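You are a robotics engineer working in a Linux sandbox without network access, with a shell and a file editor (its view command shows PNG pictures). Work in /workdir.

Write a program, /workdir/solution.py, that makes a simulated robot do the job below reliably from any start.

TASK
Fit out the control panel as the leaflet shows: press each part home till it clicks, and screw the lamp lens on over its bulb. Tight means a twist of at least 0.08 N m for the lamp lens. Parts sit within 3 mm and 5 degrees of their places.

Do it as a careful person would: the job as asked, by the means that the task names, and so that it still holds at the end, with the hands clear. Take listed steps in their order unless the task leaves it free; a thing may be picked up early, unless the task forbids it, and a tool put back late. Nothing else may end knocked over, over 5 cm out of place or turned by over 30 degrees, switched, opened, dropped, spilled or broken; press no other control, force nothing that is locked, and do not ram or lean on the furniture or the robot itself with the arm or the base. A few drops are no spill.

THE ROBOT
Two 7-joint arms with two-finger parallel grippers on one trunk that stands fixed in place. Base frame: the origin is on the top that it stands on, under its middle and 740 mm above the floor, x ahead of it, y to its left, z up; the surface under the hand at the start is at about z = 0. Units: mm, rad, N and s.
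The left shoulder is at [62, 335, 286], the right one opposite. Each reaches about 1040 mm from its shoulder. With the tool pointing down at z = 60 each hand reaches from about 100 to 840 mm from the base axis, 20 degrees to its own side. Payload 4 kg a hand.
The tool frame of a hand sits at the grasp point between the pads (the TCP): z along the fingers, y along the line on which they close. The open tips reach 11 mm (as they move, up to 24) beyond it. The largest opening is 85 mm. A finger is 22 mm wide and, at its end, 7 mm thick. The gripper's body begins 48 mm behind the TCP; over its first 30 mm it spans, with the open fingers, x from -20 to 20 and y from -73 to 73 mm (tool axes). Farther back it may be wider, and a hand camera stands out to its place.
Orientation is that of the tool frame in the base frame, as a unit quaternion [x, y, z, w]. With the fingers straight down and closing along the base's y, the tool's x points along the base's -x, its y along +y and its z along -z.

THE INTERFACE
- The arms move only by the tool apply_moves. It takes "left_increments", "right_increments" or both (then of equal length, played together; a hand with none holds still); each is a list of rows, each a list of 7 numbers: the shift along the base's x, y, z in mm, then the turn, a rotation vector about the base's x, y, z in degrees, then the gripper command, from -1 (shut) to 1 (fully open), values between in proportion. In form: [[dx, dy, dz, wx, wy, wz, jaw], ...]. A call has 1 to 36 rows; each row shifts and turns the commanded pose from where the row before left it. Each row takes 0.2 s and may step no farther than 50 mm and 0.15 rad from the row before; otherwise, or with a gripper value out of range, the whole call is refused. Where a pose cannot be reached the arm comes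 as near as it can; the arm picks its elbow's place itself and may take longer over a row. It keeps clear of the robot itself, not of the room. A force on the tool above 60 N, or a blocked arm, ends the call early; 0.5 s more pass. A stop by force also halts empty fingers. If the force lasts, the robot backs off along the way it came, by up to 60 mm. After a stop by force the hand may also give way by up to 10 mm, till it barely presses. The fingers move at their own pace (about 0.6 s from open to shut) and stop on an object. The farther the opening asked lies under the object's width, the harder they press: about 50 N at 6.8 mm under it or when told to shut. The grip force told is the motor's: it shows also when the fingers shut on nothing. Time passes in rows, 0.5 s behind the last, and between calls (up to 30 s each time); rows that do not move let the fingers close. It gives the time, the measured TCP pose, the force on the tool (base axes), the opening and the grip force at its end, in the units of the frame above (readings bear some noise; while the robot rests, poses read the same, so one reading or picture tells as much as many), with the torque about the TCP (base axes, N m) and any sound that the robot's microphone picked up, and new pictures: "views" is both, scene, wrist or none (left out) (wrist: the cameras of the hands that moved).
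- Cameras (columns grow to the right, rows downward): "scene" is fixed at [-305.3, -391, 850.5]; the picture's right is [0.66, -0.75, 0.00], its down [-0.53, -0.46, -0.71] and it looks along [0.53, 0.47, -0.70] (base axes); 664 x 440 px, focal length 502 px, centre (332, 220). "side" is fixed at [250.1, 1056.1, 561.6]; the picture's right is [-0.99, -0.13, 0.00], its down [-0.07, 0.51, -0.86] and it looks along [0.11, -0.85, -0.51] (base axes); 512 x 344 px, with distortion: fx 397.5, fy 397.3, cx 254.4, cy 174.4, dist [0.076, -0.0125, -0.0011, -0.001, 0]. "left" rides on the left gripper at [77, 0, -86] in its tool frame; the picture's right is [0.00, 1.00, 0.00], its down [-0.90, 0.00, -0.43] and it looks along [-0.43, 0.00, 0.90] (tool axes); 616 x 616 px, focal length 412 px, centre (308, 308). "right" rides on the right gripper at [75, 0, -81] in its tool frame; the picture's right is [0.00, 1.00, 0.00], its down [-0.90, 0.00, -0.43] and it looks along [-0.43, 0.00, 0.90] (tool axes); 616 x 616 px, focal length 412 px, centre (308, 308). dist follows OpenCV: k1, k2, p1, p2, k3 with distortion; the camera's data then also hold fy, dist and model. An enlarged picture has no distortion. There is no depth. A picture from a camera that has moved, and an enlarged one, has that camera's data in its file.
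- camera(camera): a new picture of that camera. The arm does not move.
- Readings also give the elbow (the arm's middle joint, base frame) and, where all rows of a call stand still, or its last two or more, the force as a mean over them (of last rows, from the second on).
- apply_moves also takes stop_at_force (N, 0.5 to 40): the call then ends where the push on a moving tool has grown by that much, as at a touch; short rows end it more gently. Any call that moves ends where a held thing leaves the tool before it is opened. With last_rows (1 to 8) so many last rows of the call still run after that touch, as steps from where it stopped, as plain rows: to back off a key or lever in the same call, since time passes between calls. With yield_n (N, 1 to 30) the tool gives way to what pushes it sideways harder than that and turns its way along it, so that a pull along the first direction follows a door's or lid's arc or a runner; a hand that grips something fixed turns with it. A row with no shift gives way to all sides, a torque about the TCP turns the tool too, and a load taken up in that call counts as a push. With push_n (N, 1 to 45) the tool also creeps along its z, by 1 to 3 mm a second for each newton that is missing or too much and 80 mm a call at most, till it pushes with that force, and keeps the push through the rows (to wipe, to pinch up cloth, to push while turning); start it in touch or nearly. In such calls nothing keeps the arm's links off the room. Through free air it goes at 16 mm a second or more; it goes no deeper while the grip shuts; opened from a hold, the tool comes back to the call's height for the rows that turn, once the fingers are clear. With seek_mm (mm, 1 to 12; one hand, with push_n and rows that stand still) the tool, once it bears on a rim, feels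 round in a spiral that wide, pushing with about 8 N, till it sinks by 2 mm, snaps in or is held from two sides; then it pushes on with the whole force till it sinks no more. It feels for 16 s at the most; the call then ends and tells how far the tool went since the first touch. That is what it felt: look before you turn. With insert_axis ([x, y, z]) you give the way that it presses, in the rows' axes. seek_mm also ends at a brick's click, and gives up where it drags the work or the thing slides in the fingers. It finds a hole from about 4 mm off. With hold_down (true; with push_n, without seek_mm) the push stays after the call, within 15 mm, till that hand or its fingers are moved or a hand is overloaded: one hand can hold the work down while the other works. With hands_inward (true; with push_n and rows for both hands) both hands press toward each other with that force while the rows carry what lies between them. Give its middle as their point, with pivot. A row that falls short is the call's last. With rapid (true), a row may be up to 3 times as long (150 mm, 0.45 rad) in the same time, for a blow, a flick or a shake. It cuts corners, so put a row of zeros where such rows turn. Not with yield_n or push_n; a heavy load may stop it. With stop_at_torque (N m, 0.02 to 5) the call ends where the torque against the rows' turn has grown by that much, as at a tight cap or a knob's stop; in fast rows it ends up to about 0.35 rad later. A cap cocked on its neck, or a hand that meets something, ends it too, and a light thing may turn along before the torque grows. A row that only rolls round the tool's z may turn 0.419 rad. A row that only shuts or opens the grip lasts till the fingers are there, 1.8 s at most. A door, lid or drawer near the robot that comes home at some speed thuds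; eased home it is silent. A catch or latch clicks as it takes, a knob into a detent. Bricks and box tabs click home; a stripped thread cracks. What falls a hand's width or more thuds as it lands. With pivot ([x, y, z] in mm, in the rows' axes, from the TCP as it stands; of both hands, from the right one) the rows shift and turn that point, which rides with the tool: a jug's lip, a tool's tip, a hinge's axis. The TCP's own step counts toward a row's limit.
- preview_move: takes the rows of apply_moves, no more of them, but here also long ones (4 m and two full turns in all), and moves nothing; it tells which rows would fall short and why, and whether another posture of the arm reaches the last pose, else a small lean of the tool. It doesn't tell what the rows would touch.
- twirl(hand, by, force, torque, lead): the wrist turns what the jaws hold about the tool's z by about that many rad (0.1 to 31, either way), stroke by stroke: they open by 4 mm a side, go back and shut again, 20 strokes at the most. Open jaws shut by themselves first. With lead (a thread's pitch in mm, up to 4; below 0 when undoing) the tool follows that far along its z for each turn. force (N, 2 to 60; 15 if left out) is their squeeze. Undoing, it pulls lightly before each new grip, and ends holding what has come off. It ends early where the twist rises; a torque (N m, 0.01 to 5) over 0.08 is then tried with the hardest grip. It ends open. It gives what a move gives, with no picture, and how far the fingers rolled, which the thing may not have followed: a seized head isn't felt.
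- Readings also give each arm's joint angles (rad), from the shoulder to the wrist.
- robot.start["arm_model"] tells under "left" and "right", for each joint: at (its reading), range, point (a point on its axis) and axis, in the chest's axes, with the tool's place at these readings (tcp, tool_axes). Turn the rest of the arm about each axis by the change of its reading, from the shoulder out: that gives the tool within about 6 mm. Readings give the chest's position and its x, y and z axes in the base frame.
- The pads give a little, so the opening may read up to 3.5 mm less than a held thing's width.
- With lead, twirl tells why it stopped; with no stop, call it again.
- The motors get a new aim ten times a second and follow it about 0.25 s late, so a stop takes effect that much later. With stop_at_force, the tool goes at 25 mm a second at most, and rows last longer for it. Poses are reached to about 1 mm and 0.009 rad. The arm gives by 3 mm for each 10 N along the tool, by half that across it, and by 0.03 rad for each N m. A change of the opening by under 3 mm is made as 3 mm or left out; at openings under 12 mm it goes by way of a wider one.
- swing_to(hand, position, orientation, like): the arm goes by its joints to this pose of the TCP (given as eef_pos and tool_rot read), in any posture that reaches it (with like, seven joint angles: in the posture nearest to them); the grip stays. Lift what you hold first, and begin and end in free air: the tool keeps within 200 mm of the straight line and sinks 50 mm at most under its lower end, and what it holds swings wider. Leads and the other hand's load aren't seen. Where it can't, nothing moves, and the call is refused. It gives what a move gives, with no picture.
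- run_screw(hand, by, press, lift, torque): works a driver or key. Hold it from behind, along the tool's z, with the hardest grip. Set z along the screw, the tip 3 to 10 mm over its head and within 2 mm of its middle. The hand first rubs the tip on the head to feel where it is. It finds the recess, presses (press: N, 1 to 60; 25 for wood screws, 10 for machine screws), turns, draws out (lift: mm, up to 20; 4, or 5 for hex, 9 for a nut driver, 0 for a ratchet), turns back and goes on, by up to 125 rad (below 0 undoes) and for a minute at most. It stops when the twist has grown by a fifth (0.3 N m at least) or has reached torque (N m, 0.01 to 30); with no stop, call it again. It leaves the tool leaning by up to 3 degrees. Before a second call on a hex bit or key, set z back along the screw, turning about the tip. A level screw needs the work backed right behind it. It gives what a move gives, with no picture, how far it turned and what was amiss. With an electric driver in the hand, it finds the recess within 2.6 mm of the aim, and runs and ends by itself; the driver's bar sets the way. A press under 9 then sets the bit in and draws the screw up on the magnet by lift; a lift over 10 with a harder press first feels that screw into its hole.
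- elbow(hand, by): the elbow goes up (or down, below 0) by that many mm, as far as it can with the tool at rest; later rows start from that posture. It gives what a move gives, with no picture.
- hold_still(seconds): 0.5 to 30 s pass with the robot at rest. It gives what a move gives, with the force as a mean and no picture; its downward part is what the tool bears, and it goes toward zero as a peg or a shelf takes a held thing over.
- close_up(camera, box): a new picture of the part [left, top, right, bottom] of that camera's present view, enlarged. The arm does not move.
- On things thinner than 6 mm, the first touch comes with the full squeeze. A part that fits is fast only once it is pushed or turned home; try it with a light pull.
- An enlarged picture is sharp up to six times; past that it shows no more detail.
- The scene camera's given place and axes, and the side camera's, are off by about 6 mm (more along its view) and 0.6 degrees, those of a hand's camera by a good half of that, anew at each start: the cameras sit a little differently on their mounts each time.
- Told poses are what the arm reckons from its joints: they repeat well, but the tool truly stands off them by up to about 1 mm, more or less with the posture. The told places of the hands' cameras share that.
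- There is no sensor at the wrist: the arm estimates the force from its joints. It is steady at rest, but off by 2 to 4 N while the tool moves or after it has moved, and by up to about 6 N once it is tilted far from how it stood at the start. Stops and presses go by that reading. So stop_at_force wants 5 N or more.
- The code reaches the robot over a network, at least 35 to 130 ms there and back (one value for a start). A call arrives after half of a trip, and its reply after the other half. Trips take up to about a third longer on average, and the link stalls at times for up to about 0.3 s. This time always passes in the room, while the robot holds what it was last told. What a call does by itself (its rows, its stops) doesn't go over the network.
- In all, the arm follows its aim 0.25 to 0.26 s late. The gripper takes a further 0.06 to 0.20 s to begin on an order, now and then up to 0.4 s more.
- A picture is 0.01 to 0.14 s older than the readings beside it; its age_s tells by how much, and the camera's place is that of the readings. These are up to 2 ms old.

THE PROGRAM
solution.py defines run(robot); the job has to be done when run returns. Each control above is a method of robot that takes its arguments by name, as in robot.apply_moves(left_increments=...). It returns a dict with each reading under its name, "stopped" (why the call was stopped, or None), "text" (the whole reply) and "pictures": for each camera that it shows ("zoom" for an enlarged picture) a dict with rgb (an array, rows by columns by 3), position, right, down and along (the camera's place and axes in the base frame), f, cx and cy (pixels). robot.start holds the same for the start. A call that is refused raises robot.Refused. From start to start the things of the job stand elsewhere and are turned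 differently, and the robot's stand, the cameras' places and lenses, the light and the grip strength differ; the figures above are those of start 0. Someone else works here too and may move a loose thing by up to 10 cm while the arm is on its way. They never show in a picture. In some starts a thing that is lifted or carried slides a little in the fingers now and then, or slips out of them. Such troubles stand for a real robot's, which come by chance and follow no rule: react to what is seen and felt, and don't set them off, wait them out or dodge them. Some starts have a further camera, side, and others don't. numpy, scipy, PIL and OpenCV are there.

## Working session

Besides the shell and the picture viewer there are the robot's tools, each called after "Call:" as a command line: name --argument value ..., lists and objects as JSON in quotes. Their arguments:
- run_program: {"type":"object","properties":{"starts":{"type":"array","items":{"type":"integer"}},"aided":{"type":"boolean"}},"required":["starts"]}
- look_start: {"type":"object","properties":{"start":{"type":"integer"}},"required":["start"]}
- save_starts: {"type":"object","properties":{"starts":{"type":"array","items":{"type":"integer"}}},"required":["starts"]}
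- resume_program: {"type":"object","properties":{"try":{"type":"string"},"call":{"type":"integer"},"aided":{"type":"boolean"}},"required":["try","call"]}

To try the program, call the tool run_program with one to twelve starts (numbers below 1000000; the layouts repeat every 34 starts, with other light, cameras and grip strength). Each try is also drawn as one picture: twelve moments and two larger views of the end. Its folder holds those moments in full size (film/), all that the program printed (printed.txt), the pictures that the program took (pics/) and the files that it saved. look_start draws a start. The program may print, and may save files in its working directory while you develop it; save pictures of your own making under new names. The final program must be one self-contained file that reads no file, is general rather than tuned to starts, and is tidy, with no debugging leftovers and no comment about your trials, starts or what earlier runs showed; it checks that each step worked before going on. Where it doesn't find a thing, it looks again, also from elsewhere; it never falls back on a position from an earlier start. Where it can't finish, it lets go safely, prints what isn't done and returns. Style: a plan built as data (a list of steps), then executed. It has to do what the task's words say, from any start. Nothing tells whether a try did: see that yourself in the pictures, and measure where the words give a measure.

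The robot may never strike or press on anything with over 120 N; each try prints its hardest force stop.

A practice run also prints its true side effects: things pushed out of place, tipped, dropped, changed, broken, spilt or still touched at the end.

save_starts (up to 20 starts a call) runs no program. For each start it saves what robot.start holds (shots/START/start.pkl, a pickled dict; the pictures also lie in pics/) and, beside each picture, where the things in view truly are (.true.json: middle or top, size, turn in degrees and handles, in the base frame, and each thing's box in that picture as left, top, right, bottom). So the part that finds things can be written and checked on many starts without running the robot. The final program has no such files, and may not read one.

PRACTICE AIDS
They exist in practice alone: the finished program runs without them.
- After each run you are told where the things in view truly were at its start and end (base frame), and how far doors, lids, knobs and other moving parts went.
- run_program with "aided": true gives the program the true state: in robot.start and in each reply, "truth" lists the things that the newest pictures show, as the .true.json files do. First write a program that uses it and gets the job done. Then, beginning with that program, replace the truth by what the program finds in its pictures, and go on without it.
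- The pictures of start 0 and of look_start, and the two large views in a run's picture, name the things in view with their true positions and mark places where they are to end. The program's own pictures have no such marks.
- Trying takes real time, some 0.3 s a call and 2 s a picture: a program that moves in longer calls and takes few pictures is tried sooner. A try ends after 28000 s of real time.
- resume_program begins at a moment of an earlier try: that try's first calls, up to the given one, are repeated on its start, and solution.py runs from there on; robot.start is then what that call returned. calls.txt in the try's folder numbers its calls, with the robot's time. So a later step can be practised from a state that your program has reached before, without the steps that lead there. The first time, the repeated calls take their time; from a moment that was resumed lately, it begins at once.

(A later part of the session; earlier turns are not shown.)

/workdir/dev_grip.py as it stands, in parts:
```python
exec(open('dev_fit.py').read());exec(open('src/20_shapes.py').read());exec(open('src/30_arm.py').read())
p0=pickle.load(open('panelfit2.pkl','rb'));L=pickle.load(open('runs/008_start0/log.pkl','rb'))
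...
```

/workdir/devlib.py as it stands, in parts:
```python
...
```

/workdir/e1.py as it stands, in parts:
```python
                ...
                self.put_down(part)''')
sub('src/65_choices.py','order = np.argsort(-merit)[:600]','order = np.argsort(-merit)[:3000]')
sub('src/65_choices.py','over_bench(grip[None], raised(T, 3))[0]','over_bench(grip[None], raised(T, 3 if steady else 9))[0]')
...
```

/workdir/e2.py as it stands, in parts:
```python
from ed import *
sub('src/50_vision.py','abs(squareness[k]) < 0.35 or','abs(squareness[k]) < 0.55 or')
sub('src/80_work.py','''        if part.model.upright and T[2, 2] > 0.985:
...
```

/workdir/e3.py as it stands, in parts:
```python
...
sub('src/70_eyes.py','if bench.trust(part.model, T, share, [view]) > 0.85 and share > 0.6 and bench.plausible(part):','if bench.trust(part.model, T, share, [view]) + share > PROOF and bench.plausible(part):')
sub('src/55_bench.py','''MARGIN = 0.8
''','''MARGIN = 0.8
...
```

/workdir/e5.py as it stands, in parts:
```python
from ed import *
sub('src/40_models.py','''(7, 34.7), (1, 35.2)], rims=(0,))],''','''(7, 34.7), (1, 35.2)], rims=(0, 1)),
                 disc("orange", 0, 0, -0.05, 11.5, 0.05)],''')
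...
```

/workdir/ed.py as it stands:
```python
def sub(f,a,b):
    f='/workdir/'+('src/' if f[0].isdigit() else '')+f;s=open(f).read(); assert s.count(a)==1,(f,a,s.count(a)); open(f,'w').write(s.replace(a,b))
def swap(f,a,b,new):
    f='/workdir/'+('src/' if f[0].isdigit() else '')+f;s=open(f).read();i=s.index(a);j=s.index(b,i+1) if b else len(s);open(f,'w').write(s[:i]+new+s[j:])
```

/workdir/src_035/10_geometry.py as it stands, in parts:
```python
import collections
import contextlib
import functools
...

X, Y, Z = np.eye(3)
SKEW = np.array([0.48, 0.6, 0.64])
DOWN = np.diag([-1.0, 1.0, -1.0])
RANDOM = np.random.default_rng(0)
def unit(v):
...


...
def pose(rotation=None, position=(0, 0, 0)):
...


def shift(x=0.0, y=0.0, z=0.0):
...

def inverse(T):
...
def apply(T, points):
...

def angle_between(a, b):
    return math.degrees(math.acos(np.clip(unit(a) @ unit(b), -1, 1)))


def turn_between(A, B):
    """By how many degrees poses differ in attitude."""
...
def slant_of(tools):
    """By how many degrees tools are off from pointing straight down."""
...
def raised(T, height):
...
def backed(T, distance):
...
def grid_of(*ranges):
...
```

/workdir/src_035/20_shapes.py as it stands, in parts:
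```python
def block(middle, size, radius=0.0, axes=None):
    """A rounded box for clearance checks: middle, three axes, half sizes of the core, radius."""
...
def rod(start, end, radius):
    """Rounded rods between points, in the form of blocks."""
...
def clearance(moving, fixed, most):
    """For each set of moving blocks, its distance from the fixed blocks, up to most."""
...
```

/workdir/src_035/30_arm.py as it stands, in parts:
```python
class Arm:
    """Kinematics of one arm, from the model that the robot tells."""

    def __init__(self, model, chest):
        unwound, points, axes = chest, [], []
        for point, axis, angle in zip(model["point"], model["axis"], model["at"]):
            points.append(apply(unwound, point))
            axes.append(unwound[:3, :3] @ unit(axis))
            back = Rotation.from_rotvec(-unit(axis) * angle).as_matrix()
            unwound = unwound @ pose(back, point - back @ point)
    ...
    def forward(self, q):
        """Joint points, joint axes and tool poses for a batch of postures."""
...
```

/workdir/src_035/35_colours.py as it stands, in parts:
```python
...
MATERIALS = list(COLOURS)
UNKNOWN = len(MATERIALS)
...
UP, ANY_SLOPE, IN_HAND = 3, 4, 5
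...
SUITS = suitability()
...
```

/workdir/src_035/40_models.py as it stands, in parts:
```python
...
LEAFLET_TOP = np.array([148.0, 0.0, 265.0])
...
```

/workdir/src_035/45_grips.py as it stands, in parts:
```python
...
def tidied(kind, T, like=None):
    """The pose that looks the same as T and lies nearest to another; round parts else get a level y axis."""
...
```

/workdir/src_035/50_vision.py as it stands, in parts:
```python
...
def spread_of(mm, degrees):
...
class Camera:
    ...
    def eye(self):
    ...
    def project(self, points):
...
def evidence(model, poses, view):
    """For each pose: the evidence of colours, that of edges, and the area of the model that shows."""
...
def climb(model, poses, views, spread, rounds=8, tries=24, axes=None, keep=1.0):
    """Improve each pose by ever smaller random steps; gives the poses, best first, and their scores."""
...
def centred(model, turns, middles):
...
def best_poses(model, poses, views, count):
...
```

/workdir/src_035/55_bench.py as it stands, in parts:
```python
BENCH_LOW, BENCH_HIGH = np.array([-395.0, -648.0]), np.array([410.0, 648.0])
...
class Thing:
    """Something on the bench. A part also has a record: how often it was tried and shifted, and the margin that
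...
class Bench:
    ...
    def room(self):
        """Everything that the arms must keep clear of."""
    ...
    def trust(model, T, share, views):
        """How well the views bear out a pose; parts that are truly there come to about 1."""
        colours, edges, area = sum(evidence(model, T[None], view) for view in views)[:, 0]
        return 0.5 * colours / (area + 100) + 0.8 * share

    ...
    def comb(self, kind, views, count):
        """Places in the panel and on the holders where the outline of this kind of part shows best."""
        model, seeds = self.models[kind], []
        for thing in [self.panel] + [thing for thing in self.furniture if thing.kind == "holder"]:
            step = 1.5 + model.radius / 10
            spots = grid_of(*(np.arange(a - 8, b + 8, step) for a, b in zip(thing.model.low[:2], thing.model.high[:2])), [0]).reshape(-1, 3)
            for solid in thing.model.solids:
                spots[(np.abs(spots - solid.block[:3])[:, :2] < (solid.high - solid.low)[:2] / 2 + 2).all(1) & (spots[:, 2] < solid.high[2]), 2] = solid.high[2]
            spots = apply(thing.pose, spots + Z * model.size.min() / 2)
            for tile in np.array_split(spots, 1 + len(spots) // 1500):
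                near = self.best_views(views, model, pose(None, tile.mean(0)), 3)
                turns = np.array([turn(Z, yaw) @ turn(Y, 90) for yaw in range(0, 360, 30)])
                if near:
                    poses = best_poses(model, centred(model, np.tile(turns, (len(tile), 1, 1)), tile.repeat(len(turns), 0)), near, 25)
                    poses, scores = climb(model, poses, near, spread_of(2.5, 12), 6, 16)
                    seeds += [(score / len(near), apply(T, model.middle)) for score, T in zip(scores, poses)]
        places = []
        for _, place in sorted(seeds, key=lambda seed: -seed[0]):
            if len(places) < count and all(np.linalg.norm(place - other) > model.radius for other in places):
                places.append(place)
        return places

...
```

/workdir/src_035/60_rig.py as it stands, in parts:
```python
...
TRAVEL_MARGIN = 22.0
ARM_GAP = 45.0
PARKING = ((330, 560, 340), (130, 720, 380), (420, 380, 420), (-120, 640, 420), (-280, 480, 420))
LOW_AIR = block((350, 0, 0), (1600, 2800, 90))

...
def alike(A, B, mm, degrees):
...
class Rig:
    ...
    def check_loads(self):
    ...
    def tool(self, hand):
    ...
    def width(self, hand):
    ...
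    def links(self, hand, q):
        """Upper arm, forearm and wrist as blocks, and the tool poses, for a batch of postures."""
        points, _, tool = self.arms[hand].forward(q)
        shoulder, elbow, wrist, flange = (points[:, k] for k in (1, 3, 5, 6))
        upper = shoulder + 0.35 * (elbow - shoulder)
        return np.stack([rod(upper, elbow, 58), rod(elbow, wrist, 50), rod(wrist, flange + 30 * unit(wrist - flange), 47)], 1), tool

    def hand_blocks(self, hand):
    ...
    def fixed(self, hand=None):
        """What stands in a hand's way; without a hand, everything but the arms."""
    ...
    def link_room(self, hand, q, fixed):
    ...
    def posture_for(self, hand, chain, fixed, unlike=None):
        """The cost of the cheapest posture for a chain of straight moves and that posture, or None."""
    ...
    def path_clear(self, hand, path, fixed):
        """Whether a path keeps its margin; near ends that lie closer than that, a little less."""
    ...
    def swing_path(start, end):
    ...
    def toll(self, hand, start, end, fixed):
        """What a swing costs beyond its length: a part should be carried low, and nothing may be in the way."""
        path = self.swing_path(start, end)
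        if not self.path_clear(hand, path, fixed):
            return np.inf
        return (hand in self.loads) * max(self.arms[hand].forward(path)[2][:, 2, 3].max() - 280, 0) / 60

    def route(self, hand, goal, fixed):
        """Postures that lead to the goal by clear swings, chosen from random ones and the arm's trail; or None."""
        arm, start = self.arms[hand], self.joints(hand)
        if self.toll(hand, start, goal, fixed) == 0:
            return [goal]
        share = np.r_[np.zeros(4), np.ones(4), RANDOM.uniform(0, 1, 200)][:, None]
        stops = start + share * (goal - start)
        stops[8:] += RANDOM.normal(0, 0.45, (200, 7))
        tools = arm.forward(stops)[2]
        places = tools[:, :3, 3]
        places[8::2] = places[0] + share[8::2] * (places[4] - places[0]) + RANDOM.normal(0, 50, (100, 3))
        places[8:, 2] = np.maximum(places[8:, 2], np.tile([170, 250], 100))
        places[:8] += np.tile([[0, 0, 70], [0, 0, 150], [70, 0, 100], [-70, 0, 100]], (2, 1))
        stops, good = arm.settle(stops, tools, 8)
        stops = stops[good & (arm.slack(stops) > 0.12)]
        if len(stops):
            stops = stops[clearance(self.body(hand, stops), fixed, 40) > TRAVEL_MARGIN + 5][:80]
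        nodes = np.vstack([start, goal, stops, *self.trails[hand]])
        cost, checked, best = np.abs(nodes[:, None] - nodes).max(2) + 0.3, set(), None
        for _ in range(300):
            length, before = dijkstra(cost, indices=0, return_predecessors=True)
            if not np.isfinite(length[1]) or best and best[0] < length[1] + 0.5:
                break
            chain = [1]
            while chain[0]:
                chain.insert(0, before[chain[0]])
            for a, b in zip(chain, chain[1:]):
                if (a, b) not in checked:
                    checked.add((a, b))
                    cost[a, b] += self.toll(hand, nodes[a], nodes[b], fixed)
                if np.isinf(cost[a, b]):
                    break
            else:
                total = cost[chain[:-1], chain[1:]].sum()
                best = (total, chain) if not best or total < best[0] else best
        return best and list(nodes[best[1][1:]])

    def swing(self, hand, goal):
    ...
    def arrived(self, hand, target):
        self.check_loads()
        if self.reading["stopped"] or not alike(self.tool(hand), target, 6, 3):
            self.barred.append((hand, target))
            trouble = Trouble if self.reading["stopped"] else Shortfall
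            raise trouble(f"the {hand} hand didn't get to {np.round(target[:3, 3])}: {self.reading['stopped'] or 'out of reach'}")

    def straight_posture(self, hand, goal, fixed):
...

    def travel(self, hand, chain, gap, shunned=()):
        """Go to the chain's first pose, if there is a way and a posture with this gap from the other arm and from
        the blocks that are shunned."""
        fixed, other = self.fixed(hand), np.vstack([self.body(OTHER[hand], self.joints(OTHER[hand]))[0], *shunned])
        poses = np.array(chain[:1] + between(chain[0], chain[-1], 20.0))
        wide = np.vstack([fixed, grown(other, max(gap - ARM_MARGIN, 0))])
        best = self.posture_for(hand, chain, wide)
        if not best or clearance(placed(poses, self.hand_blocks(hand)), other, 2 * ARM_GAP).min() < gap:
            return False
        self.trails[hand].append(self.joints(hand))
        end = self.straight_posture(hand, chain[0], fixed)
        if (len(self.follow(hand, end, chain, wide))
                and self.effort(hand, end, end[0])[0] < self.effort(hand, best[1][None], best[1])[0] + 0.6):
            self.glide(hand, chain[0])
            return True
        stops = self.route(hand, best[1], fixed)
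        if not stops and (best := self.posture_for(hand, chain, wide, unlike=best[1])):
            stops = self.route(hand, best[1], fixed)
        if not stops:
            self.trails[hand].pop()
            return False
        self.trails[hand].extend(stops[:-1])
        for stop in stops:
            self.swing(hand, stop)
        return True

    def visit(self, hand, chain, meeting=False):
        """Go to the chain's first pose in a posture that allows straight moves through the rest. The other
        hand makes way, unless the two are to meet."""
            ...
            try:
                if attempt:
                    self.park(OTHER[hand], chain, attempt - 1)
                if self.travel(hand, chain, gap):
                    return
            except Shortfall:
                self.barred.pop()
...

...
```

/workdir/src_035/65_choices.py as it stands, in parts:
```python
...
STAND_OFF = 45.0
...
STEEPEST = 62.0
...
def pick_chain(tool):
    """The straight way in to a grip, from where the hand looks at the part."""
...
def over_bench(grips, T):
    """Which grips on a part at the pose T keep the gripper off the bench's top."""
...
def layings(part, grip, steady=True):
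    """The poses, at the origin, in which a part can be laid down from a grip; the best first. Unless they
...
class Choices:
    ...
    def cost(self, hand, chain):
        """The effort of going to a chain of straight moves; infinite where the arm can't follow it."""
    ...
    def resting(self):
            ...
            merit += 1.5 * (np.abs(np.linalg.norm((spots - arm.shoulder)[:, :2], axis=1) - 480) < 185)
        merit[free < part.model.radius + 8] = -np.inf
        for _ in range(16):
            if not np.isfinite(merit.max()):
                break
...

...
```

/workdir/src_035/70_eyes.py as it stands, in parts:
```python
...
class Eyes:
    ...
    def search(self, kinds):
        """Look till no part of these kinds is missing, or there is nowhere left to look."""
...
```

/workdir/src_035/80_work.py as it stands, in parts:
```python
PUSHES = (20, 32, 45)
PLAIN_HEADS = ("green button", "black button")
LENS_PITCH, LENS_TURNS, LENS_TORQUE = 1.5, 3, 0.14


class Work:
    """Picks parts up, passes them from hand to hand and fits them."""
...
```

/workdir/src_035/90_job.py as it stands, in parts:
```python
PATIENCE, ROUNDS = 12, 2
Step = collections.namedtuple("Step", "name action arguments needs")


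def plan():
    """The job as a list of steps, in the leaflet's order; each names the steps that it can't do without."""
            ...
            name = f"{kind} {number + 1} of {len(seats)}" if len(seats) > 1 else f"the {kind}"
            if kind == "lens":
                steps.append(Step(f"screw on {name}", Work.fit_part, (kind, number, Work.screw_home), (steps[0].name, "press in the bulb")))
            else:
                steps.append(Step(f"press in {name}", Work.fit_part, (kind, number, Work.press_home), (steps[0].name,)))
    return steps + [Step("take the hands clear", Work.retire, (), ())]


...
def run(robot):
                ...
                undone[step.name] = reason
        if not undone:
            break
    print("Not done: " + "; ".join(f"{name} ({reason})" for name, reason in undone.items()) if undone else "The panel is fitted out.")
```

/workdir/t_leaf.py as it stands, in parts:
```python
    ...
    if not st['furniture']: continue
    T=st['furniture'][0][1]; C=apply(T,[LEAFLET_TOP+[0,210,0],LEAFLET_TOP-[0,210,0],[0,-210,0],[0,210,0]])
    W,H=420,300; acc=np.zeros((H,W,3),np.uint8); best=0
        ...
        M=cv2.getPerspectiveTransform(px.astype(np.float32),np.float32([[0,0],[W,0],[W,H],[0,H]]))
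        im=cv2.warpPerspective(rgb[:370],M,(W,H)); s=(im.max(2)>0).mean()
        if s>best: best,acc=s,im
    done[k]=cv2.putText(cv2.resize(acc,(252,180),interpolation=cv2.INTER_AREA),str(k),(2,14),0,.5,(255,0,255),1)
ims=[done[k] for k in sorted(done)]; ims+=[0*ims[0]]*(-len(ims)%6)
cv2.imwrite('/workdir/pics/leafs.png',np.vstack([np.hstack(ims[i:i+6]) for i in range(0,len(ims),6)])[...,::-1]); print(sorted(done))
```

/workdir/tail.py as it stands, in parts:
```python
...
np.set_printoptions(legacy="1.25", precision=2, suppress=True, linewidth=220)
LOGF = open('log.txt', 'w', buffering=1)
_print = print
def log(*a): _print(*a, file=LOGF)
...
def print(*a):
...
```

View /workdir/pics/leaf.png

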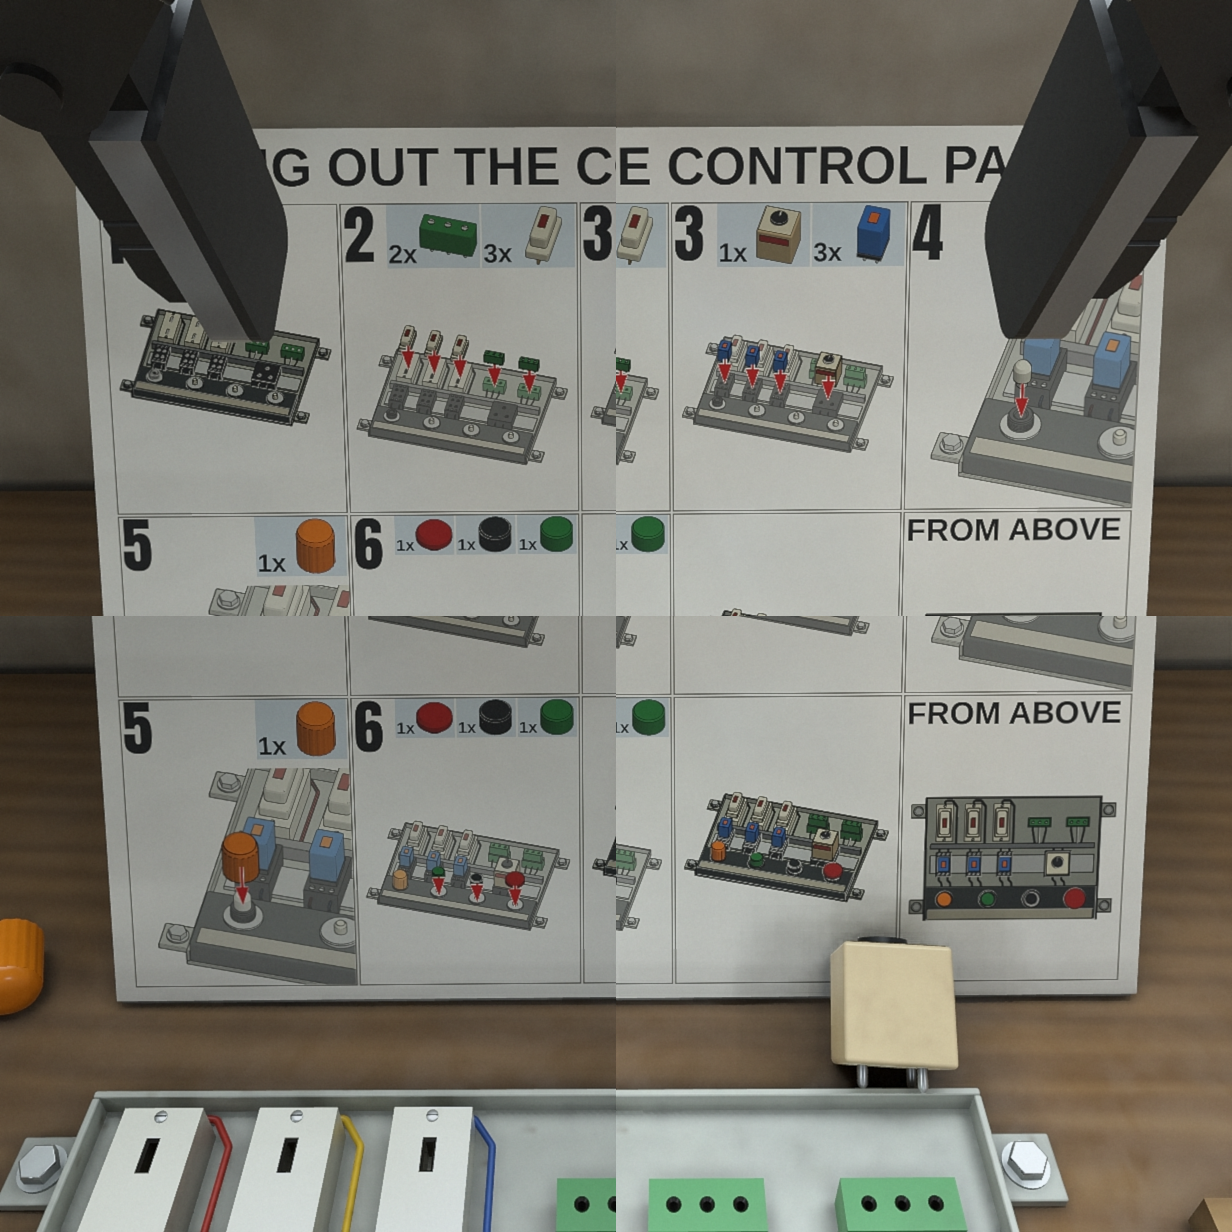

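```bash
cd /workdir && python3 - <<'E'
s=open('t_leaf.py').read()
s=s.replace("[LEAFLET_TOP+[0,210,0],LEAFLET_TOP-[0,210,0],[0,-210,0],[0,210,0]]","[.42*LEAFLET_TOP+[0,-95,0],.42*LEAFLET_TOP-[0,215,0],.07*LEAFLET_TOP+[0,-215,0],.07*LEAFLET_TOP+[0,-95,0]]")
s=s.replace("s=(im.max(2)>0).mean()","s=(im.max(2)>0).mean()**4*cv2.contourArea(px.astype(np.float32))").replace("(252,180)","(140,120)").replace('%6','%9').replace('i+6','i+9').replace('len(ims),6','len(ims),9')
open('t_leaf.py','w').write(s)
E
python3 t_leaf.py >/dev/null
```

```text
(no output)
```

View /workdir/pics/leafs.png

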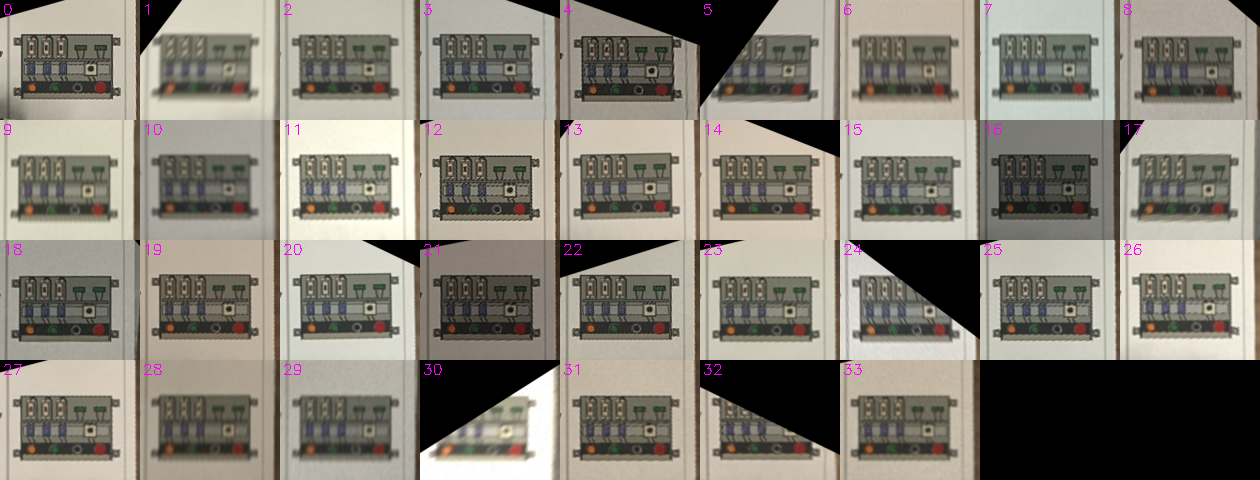

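```bash
cd /workdir && PYTHONPATH=. python3 - <<'E'
from ed import *
sub('10_geometry.py','''def angle_between(a, b):
    return math.degrees(math.acos(np.clip(unit(a) @ unit(b), -1, 1)))


''','')
sub('tail.py',"LOGF = open(","def angle_between(a, b): return math.degrees(math.acos(np.clip(unit(a) @ unit(b), -1, 1)))\nLOGF = open(")
sub('55_bench.py',"colours, edges, area = sum(evidence(model, T[None]","colours, _, area = sum(evidence(model, T[None]")
sub('10_geometry.py','import collections\n','''"""Fits out the control panel in the leaflet's order.

The hands' cameras find the panel, calibrate themselves on it and find the loose parts by matching solid models to
the pictures. Each part is looked at from close by, picked up, passed to the other hand where it has to be stood
upright, measured in the fingers beside its seat and pressed in till it clicks; the lens is turned till it is tight.

The plan and its executor stand at the end of the file. Lengths are in mm, forces in N; poses are 4 x 4 matrices.
"""
import collections
''')
def title(t): return f'# ---- {t} '.ljust(120,'-')+'\n\n'
sub('10_geometry.py','X, Y, Z = np.eye(3)\n','\n'+title('Poses')+'X, Y, Z = np.eye(3)\n')
for f,t in (('20_shapes','Clearances'),('30_arm','Kinematics'),('35_colours','Colours'),('40_models','Models of the things'),('45_grips','Grips'),('50_vision','Matching models to pictures'),('55_bench','The bench'),('60_rig','Moving the robot'),('65_choices','Choosing grips and places'),('70_eyes','Looking'),('80_work','Handling the parts'),('90_job','The plan')):
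    p=f'src/{f}.py'; s=open(p).read(); open(p,'w').write(title(t)+s)
E
./mk.sh; awk 'length>128{print FILENAME":"FNR": "$0}' src/*.py
```

```text
2559 solution.py
src/45_grips.py:105:                     pinches.append((pose(R, place), width, min(area / 500, 0.3) - abs(aside) / 60 - width / 100, 0, False, True))
src/50_vision.py:140:             suits = SUITS[k, UP if MATERIALS[k] in ("wood", "paper") else ANY_SLOPE].take(self.tone[near]) if k < UNKNOWN else 0.8
src/50_vision.py:188:         steps = RANDOM.normal(0, 1, (len(poses), tries, 6)) * spread * 0.75 ** k * RANDOM.uniform(0.2, 1, (len(poses), tries, 1))
src/55_bench.py:199:         grid = grid_of(*(np.arange(a, b, step) for a, b in zip(BENCH_LOW, BENCH_HIGH - 40)), model.size.min() * 0.7 + np.array([0, 13, 26]))
src/55_bench.py:230:             spots = grid_of(*(np.arange(a - 8, b + 8, step) for a, b in zip(thing.model.low[:2], thing.model.high[:2])), [0]).reshape(-1, 3)
src/55_bench.py:232:                 spots[(np.abs(spots - solid.block[:3])[:, :2] < (solid.high - solid.low)[:2] / 2 + 2).all(1) & (spots[:, 2] < solid.high[2]), 2] = solid.high[2]
src/55_bench.py:238:                     poses = best_poses(model, centred(model, np.tile(turns, (len(tile), 1, 1)), tile.repeat(len(turns), 0)), near, 25)
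src/55_bench.py:265:                     over = (np.abs(local - solid.block[:3]) < solid.block[12:15] - 2)[:, :2].all(1) & (local[:, 2] > solid.high[2] - 6)
src/55_bench.py:302:                         found.append((self.trust(model, T, share, near) - 0.1 * (len(near) < 2), Thing(kind, model, tidied(kind, T))))
src/60_rig.py:81:         return hand in self.loads and self.width(hand) > max(0.6 * self.loads[hand].grip["width"], self.loads[hand].grip["width"] - 9)
src/60_rig.py:105:         return np.stack([rod(upper, elbow, 58), rod(elbow, wrist, 50), rod(wrist, flange + 30 * unit(wrist - flange), 47)], 1), tool
src/60_rig.py:169:         room = np.minimum(clearance(body, np.vstack([fixed, LOW_AIR]), TRAVEL_MARGIN + 1), self.link_room(hand, path, fixed[:0]) + 5)
src/60_rig.py:244:             raise trouble(f"the {hand} hand didn't get to {np.round(target[:3, 3])}: {self.reading['stopped'] or 'out of reach'}")
src/60_rig.py:307:         return any(self.travel(hand, [target], gap, busy) for _, target, gap in sorted(options, key=lambda option: option[0])[:5])
src/60_rig.py:336:         poses = [shift(*np.multiply(way, share)) @ self.tool(hand) for share in np.linspace(0, 1, 8 + int(np.linalg.norm(way) / 3))]
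src/65_choices.py:50:         if (stands or not steady) and slant_of(T @ grip["pose"]) < STEEPEST and over_bench(grip[None], raised(T, 3 if steady else 9))[0]:
src/65_choices.py:168:             chains = {giver: [tools[k], backed(tools[k], 70)], taker: [backed(tools[k] @ relative, STAND_OFF + 15), tools[k] @ relative]}
src/65_choices.py:196:             for (rank, T), yaw in itertools.product(enumerate(layings(part, grip) or layings(part, grip, False)), range(0, 360, 45)):
src/65_choices.py:199:                     options.append((self.cost(part.hand, pick_chain(laid @ grip["pose"])) + 20 * rank + RANDOM.uniform(0, 1), laid))
src/65_choices.py:236:                 ways.append((len(grips) ** 0.5 + room[-1] / 10 - length / 25 - rolling / 5 + RANDOM.normal(0, 0.3), way, choices))
src/70_eyes.py:23:             pixel, distance = camera.project(apply(camera.pose @ inverse(rig.tool(hand) @ camera.pose @ self.bench.mounts[hand]), spot))
src/80_work.py:78:         firm, *loose = (spread_of((mm, 0.7, mm), (1.5, degrees, 1.5)) for mm, degrees in ((1.5, 2.5), (5, 1.5), (4, 8), (8, 16)))
src/90_job.py:14:                 steps.append(Step(f"screw on {name}", Work.fit_part, (kind, number, Work.screw_home), (steps[0].name, "press in the bulb")))
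src/90_job.py:49:     print("Not done: " + "; ".join(f"{name} ({reason})" for name, reason in undone.items()) if undone else "The panel is fitted out.")
```

```bash
cd /workdir && PYTHONPATH=. python3 - <<'E'
from ed import *
sub('45_grips.py','''                    pinches.append((pose(R, place), width, min(area / 500, 0.3) - abs(aside) / 60 - width / 100, 0, False, True))
''','''                    merit = min(area / 500, 0.3) - abs(aside) / 60 - width / 100
                    pinches.append((pose(R, place), width, merit, 0, False, True))
''')
sub('50_vision.py','''            suits = SUITS[k, UP if MATERIALS[k] in ("wood", "paper") else ANY_SLOPE].take(self.tone[near]) if k < UNKNOWN else 0.8
''','''            suits = 0.8
            if k < UNKNOWN:
                suits = SUITS[k, UP if MATERIALS[k] in ("wood", "paper") else ANY_SLOPE].take(self.tone[near])
''')
sub('50_vision.py','''        steps = RANDOM.normal(0, 1, (len(poses), tries, 6)) * spread * 0.75 ** k * RANDOM.uniform(0.2, 1, (len(poses), tries, 1))
''','''        steps = RANDOM.normal(0, 1, (len(poses), tries, 6)) * spread * 0.75 ** k
        steps *= RANDOM.uniform(0.2, 1, (len(poses), tries, 1))
''')
sub('55_bench.py','''        grid = grid_of(*(np.arange(a, b, step) for a, b in zip(BENCH_LOW, BENCH_HIGH - 40)), model.size.min() * 0.7 + np.array([0, 13, 26]))
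        grid = apply(self.panel.pose, grid)
''','''        xs, ys = (np.arange(low, high, step) for low, high in zip(BENCH_LOW, BENCH_HIGH - 40))
        grid = apply(self.panel.pose, grid_of(xs, ys, model.size.min() * 0.7 + np.array([0, 13, 26])))
''')
swap('55_bench.py','            spots = grid_of(*(np.arange(a - 8','            spots = apply(thing.pose, spots + Z','''            xs, ys, _ = (np.arange(low - 8, high + 8, step) for low, high in zip(thing.model.low, thing.model.high))
            spots = grid_of(xs, ys, [0]).reshape(-1, 3)
            for solid in thing.model.solids:
                over = (np.abs(spots - solid.block[:3]) < (solid.high - solid.low) / 2 + 2)[:, :2].all(1)
                spots[over, 2] = np.maximum(spots[over, 2], solid.high[2])
''')
sub('55_bench.py','''                    poses = best_poses(model, centred(model, np.tile(turns, (len(tile), 1, 1)), tile.repeat(len(turns), 0)), near, 25)
                    poses, scores = climb(model, poses, near, spread_of(2.5, 12), 6, 16)
''','''                    poses = centred(model, np.tile(turns, (len(tile), 1, 1)), tile.repeat(len(turns), 0))
                    poses, scores = climb(model, best_poses(model, poses, near, 25), near, spread_of(2.5, 12), 6, 16)
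''')
sub('55_bench.py','''                    over = (np.abs(local - solid.block[:3]) < solid.block[12:15] - 2)[:, :2].all(1) & (local[:, 2] > solid.high[2] - 6)
''','''                    over = (np.abs(local - solid.block[:3]) < solid.block[12:15] - 2)[:, :2].all(1)
                    over &= local[:, 2] > solid.high[2] - 6
''')
sub('55_bench.py','''                        found.append((self.trust(model, T, share, near) - 0.1 * (len(near) < 2), Thing(kind, model, tidied(kind, T))))
''','''                        trust = self.trust(model, T, share, near) - 0.1 * (len(near) < 2)
                        found.append((trust, Thing(kind, model, tidied(kind, T))))
''')
sub('60_rig.py','''        return hand in self.loads and self.width(hand) > max(0.6 * self.loads[hand].grip["width"], self.loads[hand].grip["width"] - 9)
''','''        part = self.loads.get(hand)
        return part is not None and self.width(hand) > max(0.6 * part.grip["width"], part.grip["width"] - 9)
''')
sub('60_rig.py','''        upper = shoulder + 0.35 * (elbow - shoulder)
        return np.stack([rod(upper, elbow, 58), rod(elbow, wrist, 50), rod(wrist, flange + 30 * unit(wrist - flange), 47)], 1), tool
''','''        upper, cuff = shoulder + 0.35 * (elbow - shoulder), flange + 30 * unit(wrist - flange)
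        return np.stack([rod(upper, elbow, 58), rod(elbow, wrist, 50), rod(wrist, cuff, 47)], 1), tool
''')
sub('60_rig.py','''        room = np.minimum(clearance(body, np.vstack([fixed, LOW_AIR]), TRAVEL_MARGIN + 1), self.link_room(hand, path, fixed[:0]) + 5)
''','''        room = np.minimum(clearance(body, np.vstack([fixed, LOW_AIR]), TRAVEL_MARGIN + 1),
                          self.link_room(hand, path, fixed[:0]) + 5)
''')
sub('60_rig.py','''        self.check_loads()
        if self.reading["stopped"] or not alike(self.tool(hand), target, 6, 3):
            self.barred.append((hand, target))
            trouble = Trouble if self.reading["stopped"] else Shortfall
            raise trouble(f"the {hand} hand didn't get to {np.round(target[:3, 3])}: {self.reading['stopped'] or 'out of reach'}")
''','''        """Check that a move has reached its target; one that hasn't is not tried again in this step."""
        self.check_loads()
        if (stopped := self.reading["stopped"]) or not alike(self.tool(hand), target, 6, 3):
            self.barred.append((hand, target))
            trouble = Trouble if stopped else Shortfall
            raise trouble(f"the {hand} hand didn't get to {np.round(target[:3, 3])}: {stopped or 'out of reach'}")
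''')
sub('60_rig.py','''        return any(self.travel(hand, [target], gap, busy) for _, target, gap in sorted(options, key=lambda option: option[0])[:5])
''','''        options.sort(key=lambda option: option[0])
        return any(self.travel(hand, [target], gap, busy) for _, target, gap in options[:5])
''')
sub('60_rig.py','''        poses = [shift(*np.multiply(way, share)) @ self.tool(hand) for share in np.linspace(0, 1, 8 + int(np.linalg.norm(way) / 3))]
''','''        shares = np.linspace(0, 1, 8 + int(np.linalg.norm(way) / 3))
        poses = [shift(*np.multiply(way, share)) @ self.tool(hand) for share in shares]
''')
sub('65_choices.py','''        if (stands or not steady) and slant_of(T @ grip["pose"]) < STEEPEST and over_bench(grip[None], raised(T, 3 if steady else 9))[0]:
            options.append((merit + 9 * stands - slant_of(T @ grip["pose"]) / 45, T))
''','''        slant = slant_of(T @ grip["pose"])
        if (stands or not steady) and slant < STEEPEST and over_bench(grip[None], raised(T, 3 if steady else 9))[0]:
            options.append((merit + 9 * stands - slant / 45, T))
''')
sub('65_choices.py','''            chains = {giver: [tools[k], backed(tools[k], 70)], taker: [backed(tools[k] @ relative, STAND_OFF + 15), tools[k] @ relative]}
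''','''            chains = {giver: [tools[k], backed(tools[k], 70)],
                      taker: [backed(tools[k] @ relative, STAND_OFF + 15), tools[k] @ relative]}
''')
sub('65_choices.py','''            for (rank, T), yaw in itertools.product(enumerate(layings(part, grip) or layings(part, grip, False)), range(0, 360, 45)):
''','''            for (rank, T), yaw in itertools.product(enumerate(attitudes), range(0, 360, 45)):
''')
sub('65_choices.py','''        merit[free < part.model.radius + 8] = -np.inf
''','''        merit[free < part.model.radius + 8] = -np.inf
        attitudes = layings(part, grip) or layings(part, grip, steady=False)
''')
sub('65_choices.py','''                    options.append((self.cost(part.hand, pick_chain(laid @ grip["pose"])) + 20 * rank + RANDOM.uniform(0, 1), laid))
''','''                    cost = self.cost(part.hand, pick_chain(laid @ grip["pose"]))
                    options.append((cost + 20 * rank + RANDOM.uniform(0, 1), laid))
''')
sub('65_choices.py','''                ways.append((len(grips) ** 0.5 + room[-1] / 10 - length / 25 - rolling / 5 + RANDOM.normal(0, 0.3), way, choices))
''','''                merit = len(grips) ** 0.5 + room[-1] / 10 - length / 25 - rolling / 5
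                ways.append((merit + RANDOM.normal(0, 0.3), way, choices))
''')
sub('70_eyes.py','''            pixel, distance = camera.project(apply(camera.pose @ inverse(rig.tool(hand) @ camera.pose @ self.bench.mounts[hand]), spot))
''','''            standing = rig.tool(hand) @ camera.pose @ self.bench.mounts[hand]
            pixel, distance = camera.project(apply(camera.pose @ inverse(standing), spot))
''')
sub('80_work.py','''        firm, *loose = (spread_of((mm, 0.7, mm), (1.5, degrees, 1.5)) for mm, degrees in ((1.5, 2.5), (5, 1.5), (4, 8), (8, 16)))
''','''        firm, *loose = (spread_of((mm, 0.7, mm), (1.5, degrees, 1.5)) for mm, degrees in SLIDES)
''')
sub('80_work.py','''PUSHES = (20, 32, 45)
''','''PUSHES = (20, 32, 45)
# How far a part may have slid between the pads, in mm and degrees: held firmly first, then ever more loosely.
SLIDES = ((1.5, 2.5), (5, 1.5), (4, 8), (8, 16))
''')
sub('90_job.py','''            if kind == "lens":
                steps.append(Step(f"screw on {name}", Work.fit_part, (kind, number, Work.screw_home), (steps[0].name, "press in the bulb")))
            else:
                steps.append(Step(f"press in {name}", Work.fit_part, (kind, number, Work.press_home), (steps[0].name,)))
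''','''            verb, fasten, needs = FASTENINGS.get(kind, PRESSING)
            steps.append(Step(f"{verb} {name}", Work.fit_part, (kind, number, fasten), (steps[0].name, *needs)))
''')
sub('90_job.py','''"name action arguments needs")
''','''"name action arguments needs")
PRESSING = ("press in", Work.press_home, ())
FASTENINGS = {"lens": ("screw on", Work.screw_home, ("press in the bulb",))}
''')
sub('90_job.py','''    print("Not done: " + "; ".join(f"{name} ({reason})" for name, reason in undone.items()) if undone else "The panel is fitted out.")
''','''    print("Not done: " + "; ".join(f"{name} ({reason})" for name, reason in undone.items()))
''')
sub('90_job.py','''        if not undone:
            break
''','''        if not undone:
            print("The panel is fitted out.")
            return
''')
E
./mk.sh tail.py && timeout 550 python3 dry.py 25 runs/021_start25/ck/77.pkl | tail -5; sed -n 300,335p runs/035_start2007/log.txt | cut -c1-230
```

```text
2711 solution.py
The panel is fitted out. | troubles 0 calls 419
25 sim 712 calls 419 cpu 69
  [297 623s] apply left d[ 0.6  0.3 57.1] n2 jaw28  -> [388.6   4.1 135.3] F[ 0.  0. -1.] w27.6/0  
===== press in fuse 2 of 3 cpu 145 call 297
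 > pick_up fuse [ 16. 129.  12.] None
  [298 624s] apply right d[0. 0. 0.] n1 jaw70  -> [ 329.9 -559.9  340.1] F[ 3.  1. -0.] w69.7/0  
  REFUSED swing_to right [-0.69 -0.63  0.02  1.45  0.48  0.95  2.47] swing_to was refused: it found no way there; nothing moved
  [299 630s] swing right   -> [ 308.1 -633.7  550.8] F[ 2.  2. -1.] w69.7/0  
  [300 640s] swing right   -> [ 182.5 -595.6  798.7] F[ 1.  2. -0.] w69.7/0  
  [301 643s] swing right   -> [ 274.1 -180.2 1065.4] F[ 2. -2. -2.] w69.7/0  
  [302 646s] swing right   -> [  10.1  -10.5 1094.5] F[ 1. -1. -1.] w69.7/0  
  [303 654s] swing right   -> [-334.8 -195.9  957.7] F[ 1.  0. -1.] w69.7/0  
  [304 657s] swing right   -> [-122.8 -308.  1040.6] F[-1.  1. -1.] w69.7/0  
  [305 660s] swing right   -> [ 71.3 -52.5 993.5] F[2. 1. 0.] w69.7/0  
  REFUSED swing_to right [-0.51 -1.1  -0.62  1.2   1.73 -1.1   2.07] swing_to was refused: it found no way there; nothing moved
  REFUSED swing_to right [-0.65 -1.01 -0.2   1.21  1.62 -1.16  1.87] swing_to was refused: it found no way there; nothing moved
  [306 661s] apply right d[ -22.9  186.3 -114.8] n6 jaw70  -> [ 58.   55.6 926.5] F[3. 1. 0.] w69.7/0  [('right hand out of reach, approached as far as the arm can', "row 4 (row 4: the arm would meet the robot's body; short by 18.
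   JOINTS [ 1.05  0.57  0.41  1.71 -0.28  0.93 -0.53] [-0.78 -1.    0.06  1.26  1.46 -1.28  1.8 ]
  [307 662s] apply right d[ -9.6  78.2 -47.8] n3 jaw70  -> [ 58.1  55.3 926.8] F[3. 1. 1.] w69.7/0  [('right hand out of reach, approached as far as the arm can', "row 1 (row 1: the arm would meet the robot's body; short by 31.0 m
   JOINTS [ 1.05  0.57  0.41  1.71 -0.28  0.93 -0.53] [-0.78 -1.    0.06  1.26  1.46 -1.28  1.8 ]
  [308 666s] apply left d[-58.6 555.9 205. ] n15 jaw28  -> [330.1 561.7 341.2] F[0. 1. 0.] w27.6/0  
  [309 671s] swing right   -> [  48.7  -58.7 1073.1] F[-1.  1.  2.] w69.7/0  
  REFUSED swing_to right [ 0.13  0.04 -0.62  1.48 -0.28 -1.32  1.06] swing_to was refused: it found no way there; nothing moved
  [310 673s] swing right   -> [ 189.9 -147.7 1099.9] F[-1.  1. -1.] w69.7/0  
  [311 675s] swing right   -> [ 403.9 -141.1 1015.5] F[ 2.  1. -1.] w69.7/0  
  [312 678s] swing right   -> [517.8 162.8 506.9] F[4. 2. 1.] w69.7/0  
  [313 682s] swing right   -> [ 21.2 127.9  93.4] F[2. 1. 0.] w69.7/0  
  view 49 right [ 16. 129.  12.]
  inspect fuse v[49] trust 1.27 share 0.74 moved [-0.7  0.  -1.9] turned 2.2 TRUTH off [-0.3 -0.4  0.1] tilt 98/100 
  [316 685s] apply right d[-2.7 -0.8  0.1] n1 jaw70  -> [ 19.8 126.9  93.6] F[1. 2. 1.] w69.7/0  
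  [317 689s] apply right d[  8.5  -1.2 -69.5] n15 jaw70 {'stop_at_force': 9} -> [ 28.2 125.4  25. ] F[1. 1. 0.] w69.7/0  
  [318 690s] apply right d[0. 0. 0.] n1 jaw0  -> [ 28.4 125.4  25.3] F[0. 2. 1.] w0.0/42  
  LOSE fuse [ 16. 129.  11.]
  grasp fuse right w54 merit 0.65 fits False slant 8 RAISED
!!! press in fuse 2 of 3: the right hand closed to 0 mm, not on the fuse as planned
  [320 694s] apply right d[-2.   0.4 14.9] n3 jaw0 {'stop_at_force': 25} -> [ 27.2 125.6  40.1] F[ 0.  2. -1.] w0.0/42  
  [321 695s] apply right d[-7.9  1.5 53.4] n2 jaw0  -> [ 18.5 127.7  93.3] F[ 1.  2. -1.] w0.0/41  
  [322 697s] apply right d[-14.3   6.6 143.8] n4 jaw0  -> [  3.7 133.2 238.2] F[ 2.  2. -2.] w0.0/42  
```

```bash
cd /workdir && cat > wild.py <<'E'
import sys,glob,re,numpy as np
for f in sorted(sum([glob.glob(f'/workdir/runs/{p}*/log.txt') for p in sys.argv[1:]],[])):
    P=[];
    for l in open(f):
        m=re.match(r'\s+\[(\d+) (\d+)s\] (swing|apply) (\w+).*-> \[(.*?)\]',l)
        if m: P.append([int(m[1]),*map(float,m[5].split())])
    P=np.array(P); w=P[(P[:,3]>720)|(P[:,1]<-320)]
    print(f.split('/')[3],'zmax %.0f xmin %.0f |y| %.0f'%(P[:,3].max(),P[:,1].min(),np.abs(P[:,2]).max()),w[:,0].astype(int))
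E
python3 wild.py 033 034 035
```

```text
033_start1044 zmax 668 xmin 28 |y| 733 []
033_start1050 zmax 716 xmin -160 |y| 707 []
033_start1057 zmax 424 xmin 100 |y| 720 []
033_start1058 zmax 465 xmin 64 |y| 730 []
033_start1075 zmax 442 xmin 131 |y| 621 []
033_start1077 zmax 386 xmin 14 |y| 720 []
033_start1095 zmax 406 xmin 41 |y| 720 []
033_start121 zmax 624 xmin 26 |y| 561 []
034_start2028 zmax 464 xmin 143 |y| 719 []
034_start2031 zmax 478 xmin 102 |y| 561 []
034_start2032 zmax 774 xmin 38 |y| 561 [256]
034_start2033 zmax 428 xmin 20 |y| 561 []
034_start2034 zmax 1191 xmin -501 |y| 756 [326 327 328]
034_start2035 zmax 562 xmin 65 |y| 561 []
034_start2037 zmax 455 xmin 130 |y| 720 []
034_start2038 zmax 566 xmin 69 |y| 677 []
035_start2006 zmax 386 xmin 71 |y| 629 []
035_start2007 zmax 1100 xmin -335 |y| 751 [181 194 300 301 302 303 304 305 306 307 309 310 311 383]
035_start2008 zmax 881 xmin 109 |y| 803 [228]
035_start2011 zmax 695 xmin 46 |y| 701 []
035_start2012 zmax 544 xmin -280 |y| 662 []
035_start2014 zmax 801 xmin 66 |y| 678 [166]
035_start2015 zmax 662 xmin 44 |y| 764 []
035_start2034 zmax 782 xmin -120 |y| 639 [314 376]
```

```bash
cd /workdir && cat dry.py | head -50; PYTHONPATH=. python3 - <<'E'
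from ed import *
sub('60_rig.py','''        """What a swing costs beyond its length: a part should be carried low, and nothing may be in the way."""
        path = self.swing_path(start, end)
        if not self.path_clear(hand, path, fixed):
            return np.inf
        return (hand in self.loads) * max(self.arms[hand].forward(path)[2][:, 2, 3].max() - 280, 0) / 60
''','''        """What a swing costs beyond its length: it should stay low, most of all with a part, and nothing may be in the way."""
        path, ceiling = self.swing_path(start, end), 280 if hand in self.loads else 650
        if not self.path_clear(hand, path, fixed):
            return np.inf
        return max(self.arms[hand].forward(path)[2][:, 2, 3].max() - ceiling, 0) / 60
''')
sub('60_rig.py','''        """Postures that lead to the goal by clear swings, chosen from random ones and the arm's trail; or None."""''','''        """The cost of the detour to the goal, and its postures, chosen from random ones and from the arm's trail."""''')
sub('60_rig.py','''            return [goal]
''','''            return 0, [goal]
''')
sub('60_rig.py','''        cost, checked, best = np.abs(nodes[:, None] - nodes).max(2) + 0.3, set(), None
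''','''        cost, checked, best = np.abs(nodes[:, None] - nodes).max(2) + 0.3, set(), (np.inf, [0])
        direct = cost[0, 1]
''')
sub('60_rig.py','''            if not np.isfinite(length[1]) or best and best[0] < length[1] + 0.5:
''','''            if best[0] <= length[1] + 0.5:
''')
sub('60_rig.py','''                total = cost[chain[:-1], chain[1:]].sum()
                best = (total, chain) if not best or total < best[0] else best
        return best and list(nodes[best[1][1:]])
''','''                best = min(best, (cost[chain[:-1], chain[1:]].sum(), chain))
        return best[0] - direct, list(nodes[best[1]][1:])
''')
sub('60_rig.py','''    def travel(self, hand, chain, gap, shunned=()):
        """Go to the chain's first pose, if there is a way and a posture with this gap from the other arm and from
        the blocks that are shunned."""''','''    def travel(self, hand, chain, gap, shunned=(), allowed=np.inf):
        """Go to the chain's first pose, if there is a way within the allowed detour and a posture with this gap
        from the other arm and from the blocks that are shunned."""''')
sub('60_rig.py','''        stops = self.route(hand, best[1], fixed)
        if not stops and (best := self.posture_for(hand, chain, wide, unlike=best[1])):
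            stops = self.route(hand, best[1], fixed)
        if not stops:
''','''        detour, stops = self.route(hand, best[1], fixed)
        if detour >= SHORT_DETOUR and (second := self.posture_for(hand, chain, wide, unlike=best[1])):
            extra, others = self.route(hand, second[1], fixed)
            if (extra := extra + second[0] - best[0]) < detour:
                detour, stops = extra, others
        if detour >= allowed:
''')
sub('60_rig.py','''                if self.travel(hand, chain, gap):
''','''                if self.travel(hand, chain, gap, allowed=np.inf if attempt or meeting else SHORT_DETOUR):
''')
sub('60_rig.py','''ARM_GAP = 45.0
''','''ARM_GAP = 45.0
SHORT_DETOUR = 3.0
''')
E
```

```text
"""dry.py S [run/call]: whole job on a kinematic stand-in with vision stubbed out; logs to dry/S/log.txt"""
import sys,os,pickle,glob
S=int(sys.argv[1]);os.makedirs(f'/workdir/dry/{S}',exist_ok=True);os.chdir(f'/workdir/dry/{S}')
for _f in sorted(glob.glob('/workdir/src/*.py'))+['/workdir/tail.py','/workdir/fake.py']: exec(compile(open(_f).read(),_f,'exec'))
checkpoint=lambda rig:None
class Dry(Fake):
    held={}
    def apply_moves(s,**k):
        s.r=dict(s.r,heard=None,stopped=None);super().apply_moves(**k);w=WORK[0]
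        for h in HANDS:
            if h+'_increments' not in k: continue
            if k[h+'_increments'][-1][6]>-1: s.held.pop(h,None)
            elif h not in s.held and GRASP: s.held[h]=GRASP.pop()
            if h in s.held: s.r[h+'_grip_width']=s.held[h]
        if 'push_n' in k: s.r['heard']='snap'
        return s.r
    def twirl(s,hand,**k):
        s.held.pop(hand,None);s.r=dict(s.r,stopped='twist',**{'fingers rolled':18,hand+'_grip_width':43});return s.r
    def swing_to(s,*a,**k): s.r=dict(s.r,heard=None,stopped=None);return super().swing_to(*a,**k)
    def hold_still(s,seconds): s.r=dict(s.r,heard=None,stopped=None);return s.r
GRASP=[];_g=Work.grasp
def grasp(self,part,hand,grip,outer): GRASP[:]=[float(grip['width'])];return _g(self,part,hand,grip,outer)
Work.grasp=grasp
class V:
    number=0
    def __init__(s,T): s.eye=T[:3,3]
Eyes.look=lambda self,hand,*a:V(self.rig.tool(hand))
def _insp(self,part,views): part.pose=self.bench.settled(part,part.pose,part.middle+200*Z)
Work.inspect=_insp
Work.inspect_held=lambda self,part,views:None
Work.aim=lambda self,part,home:home
Work.sits=lambda self,part,hand:0
Eyes.search=lambda self,kinds:None
def survey(w):
    B=w.bench
    if len(sys.argv)>2: st=pickle.load(open('/workdir/'+sys.argv[2],'rb'));st=st[0] if isinstance(st,tuple) else st;P,F,parts=st['panel'],st['furniture'],[p[:2] for p in st['parts']]
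    else: P,_,_,F,parts=pickle.load(open(f'/workdir/found_{S}.pkl','rb'))
    B.panel=Thing('panel',B.panel_model,P)
    B.furniture=[Thing(k,Model(so),t) for (k,t),so in zip(F,(leaflet_solids(),holder_solids(140),holder_solids(124)))]
    B.parts=[Thing(k,B.models[k],tidied(k,T)) for k,T in parts]
    if 'HOOK' in os.environ: exec(open('/workdir/'+os.environ['HOOK']).read(),globals(),dict(B=B,w=w))
Work.survey=survey
r=Dry(S);run(r);_print(S,'sim',round(r.r['clock']),'calls',NCALL[0],'cpu',round(time.process_time()))
```

```bash
cd /workdir && cat > drylist.py <<'E'
import glob,re,os
done={}
for d in sorted(glob.glob('/workdir/runs/0[23]*_start*'),reverse=True):
    k=int(d.split('start')[1].split('_')[0])%34
    if k in done or not os.path.exists(d+'/log.txt') or '/023' in d or '/024' in d: continue
    t=open(d+'/log.txt').read(); m=re.search(r'===== press in link plug 1 of 2 cpu \d+ call (\d+)',t)
    if not m or 'fitted out' not in t: continue
    c=int(m[1])+1
    while not os.path.exists(f'{d}/ck/{c}.pkl'): c+=1
    done[k]=f'{d[9:]}/ck/{c}.pkl'
for k in sorted(done): print(k,done[k])
E
python3 drylist.py > drylist.txt; wc -l drylist.txt; cat > dryall.sh <<'E'
cd /workdir; OMP_NUM_THREADS=1 OPENBLAS_NUM_THREADS=1 xargs -P2 -L1 sh -c 'python3 dry.py $0 $1 2>&1 | tail -2 | tr "\n" " " | cut -c1-250; echo' < drylist.txt | grep . > dryall.txt
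E
bash dryall.sh; cat dryall.txt
```

```text
34 drylist.txt
Still running in the background as job /tmp/bash_jobs.1000/90e0d1637e8d (pid 8589).
```

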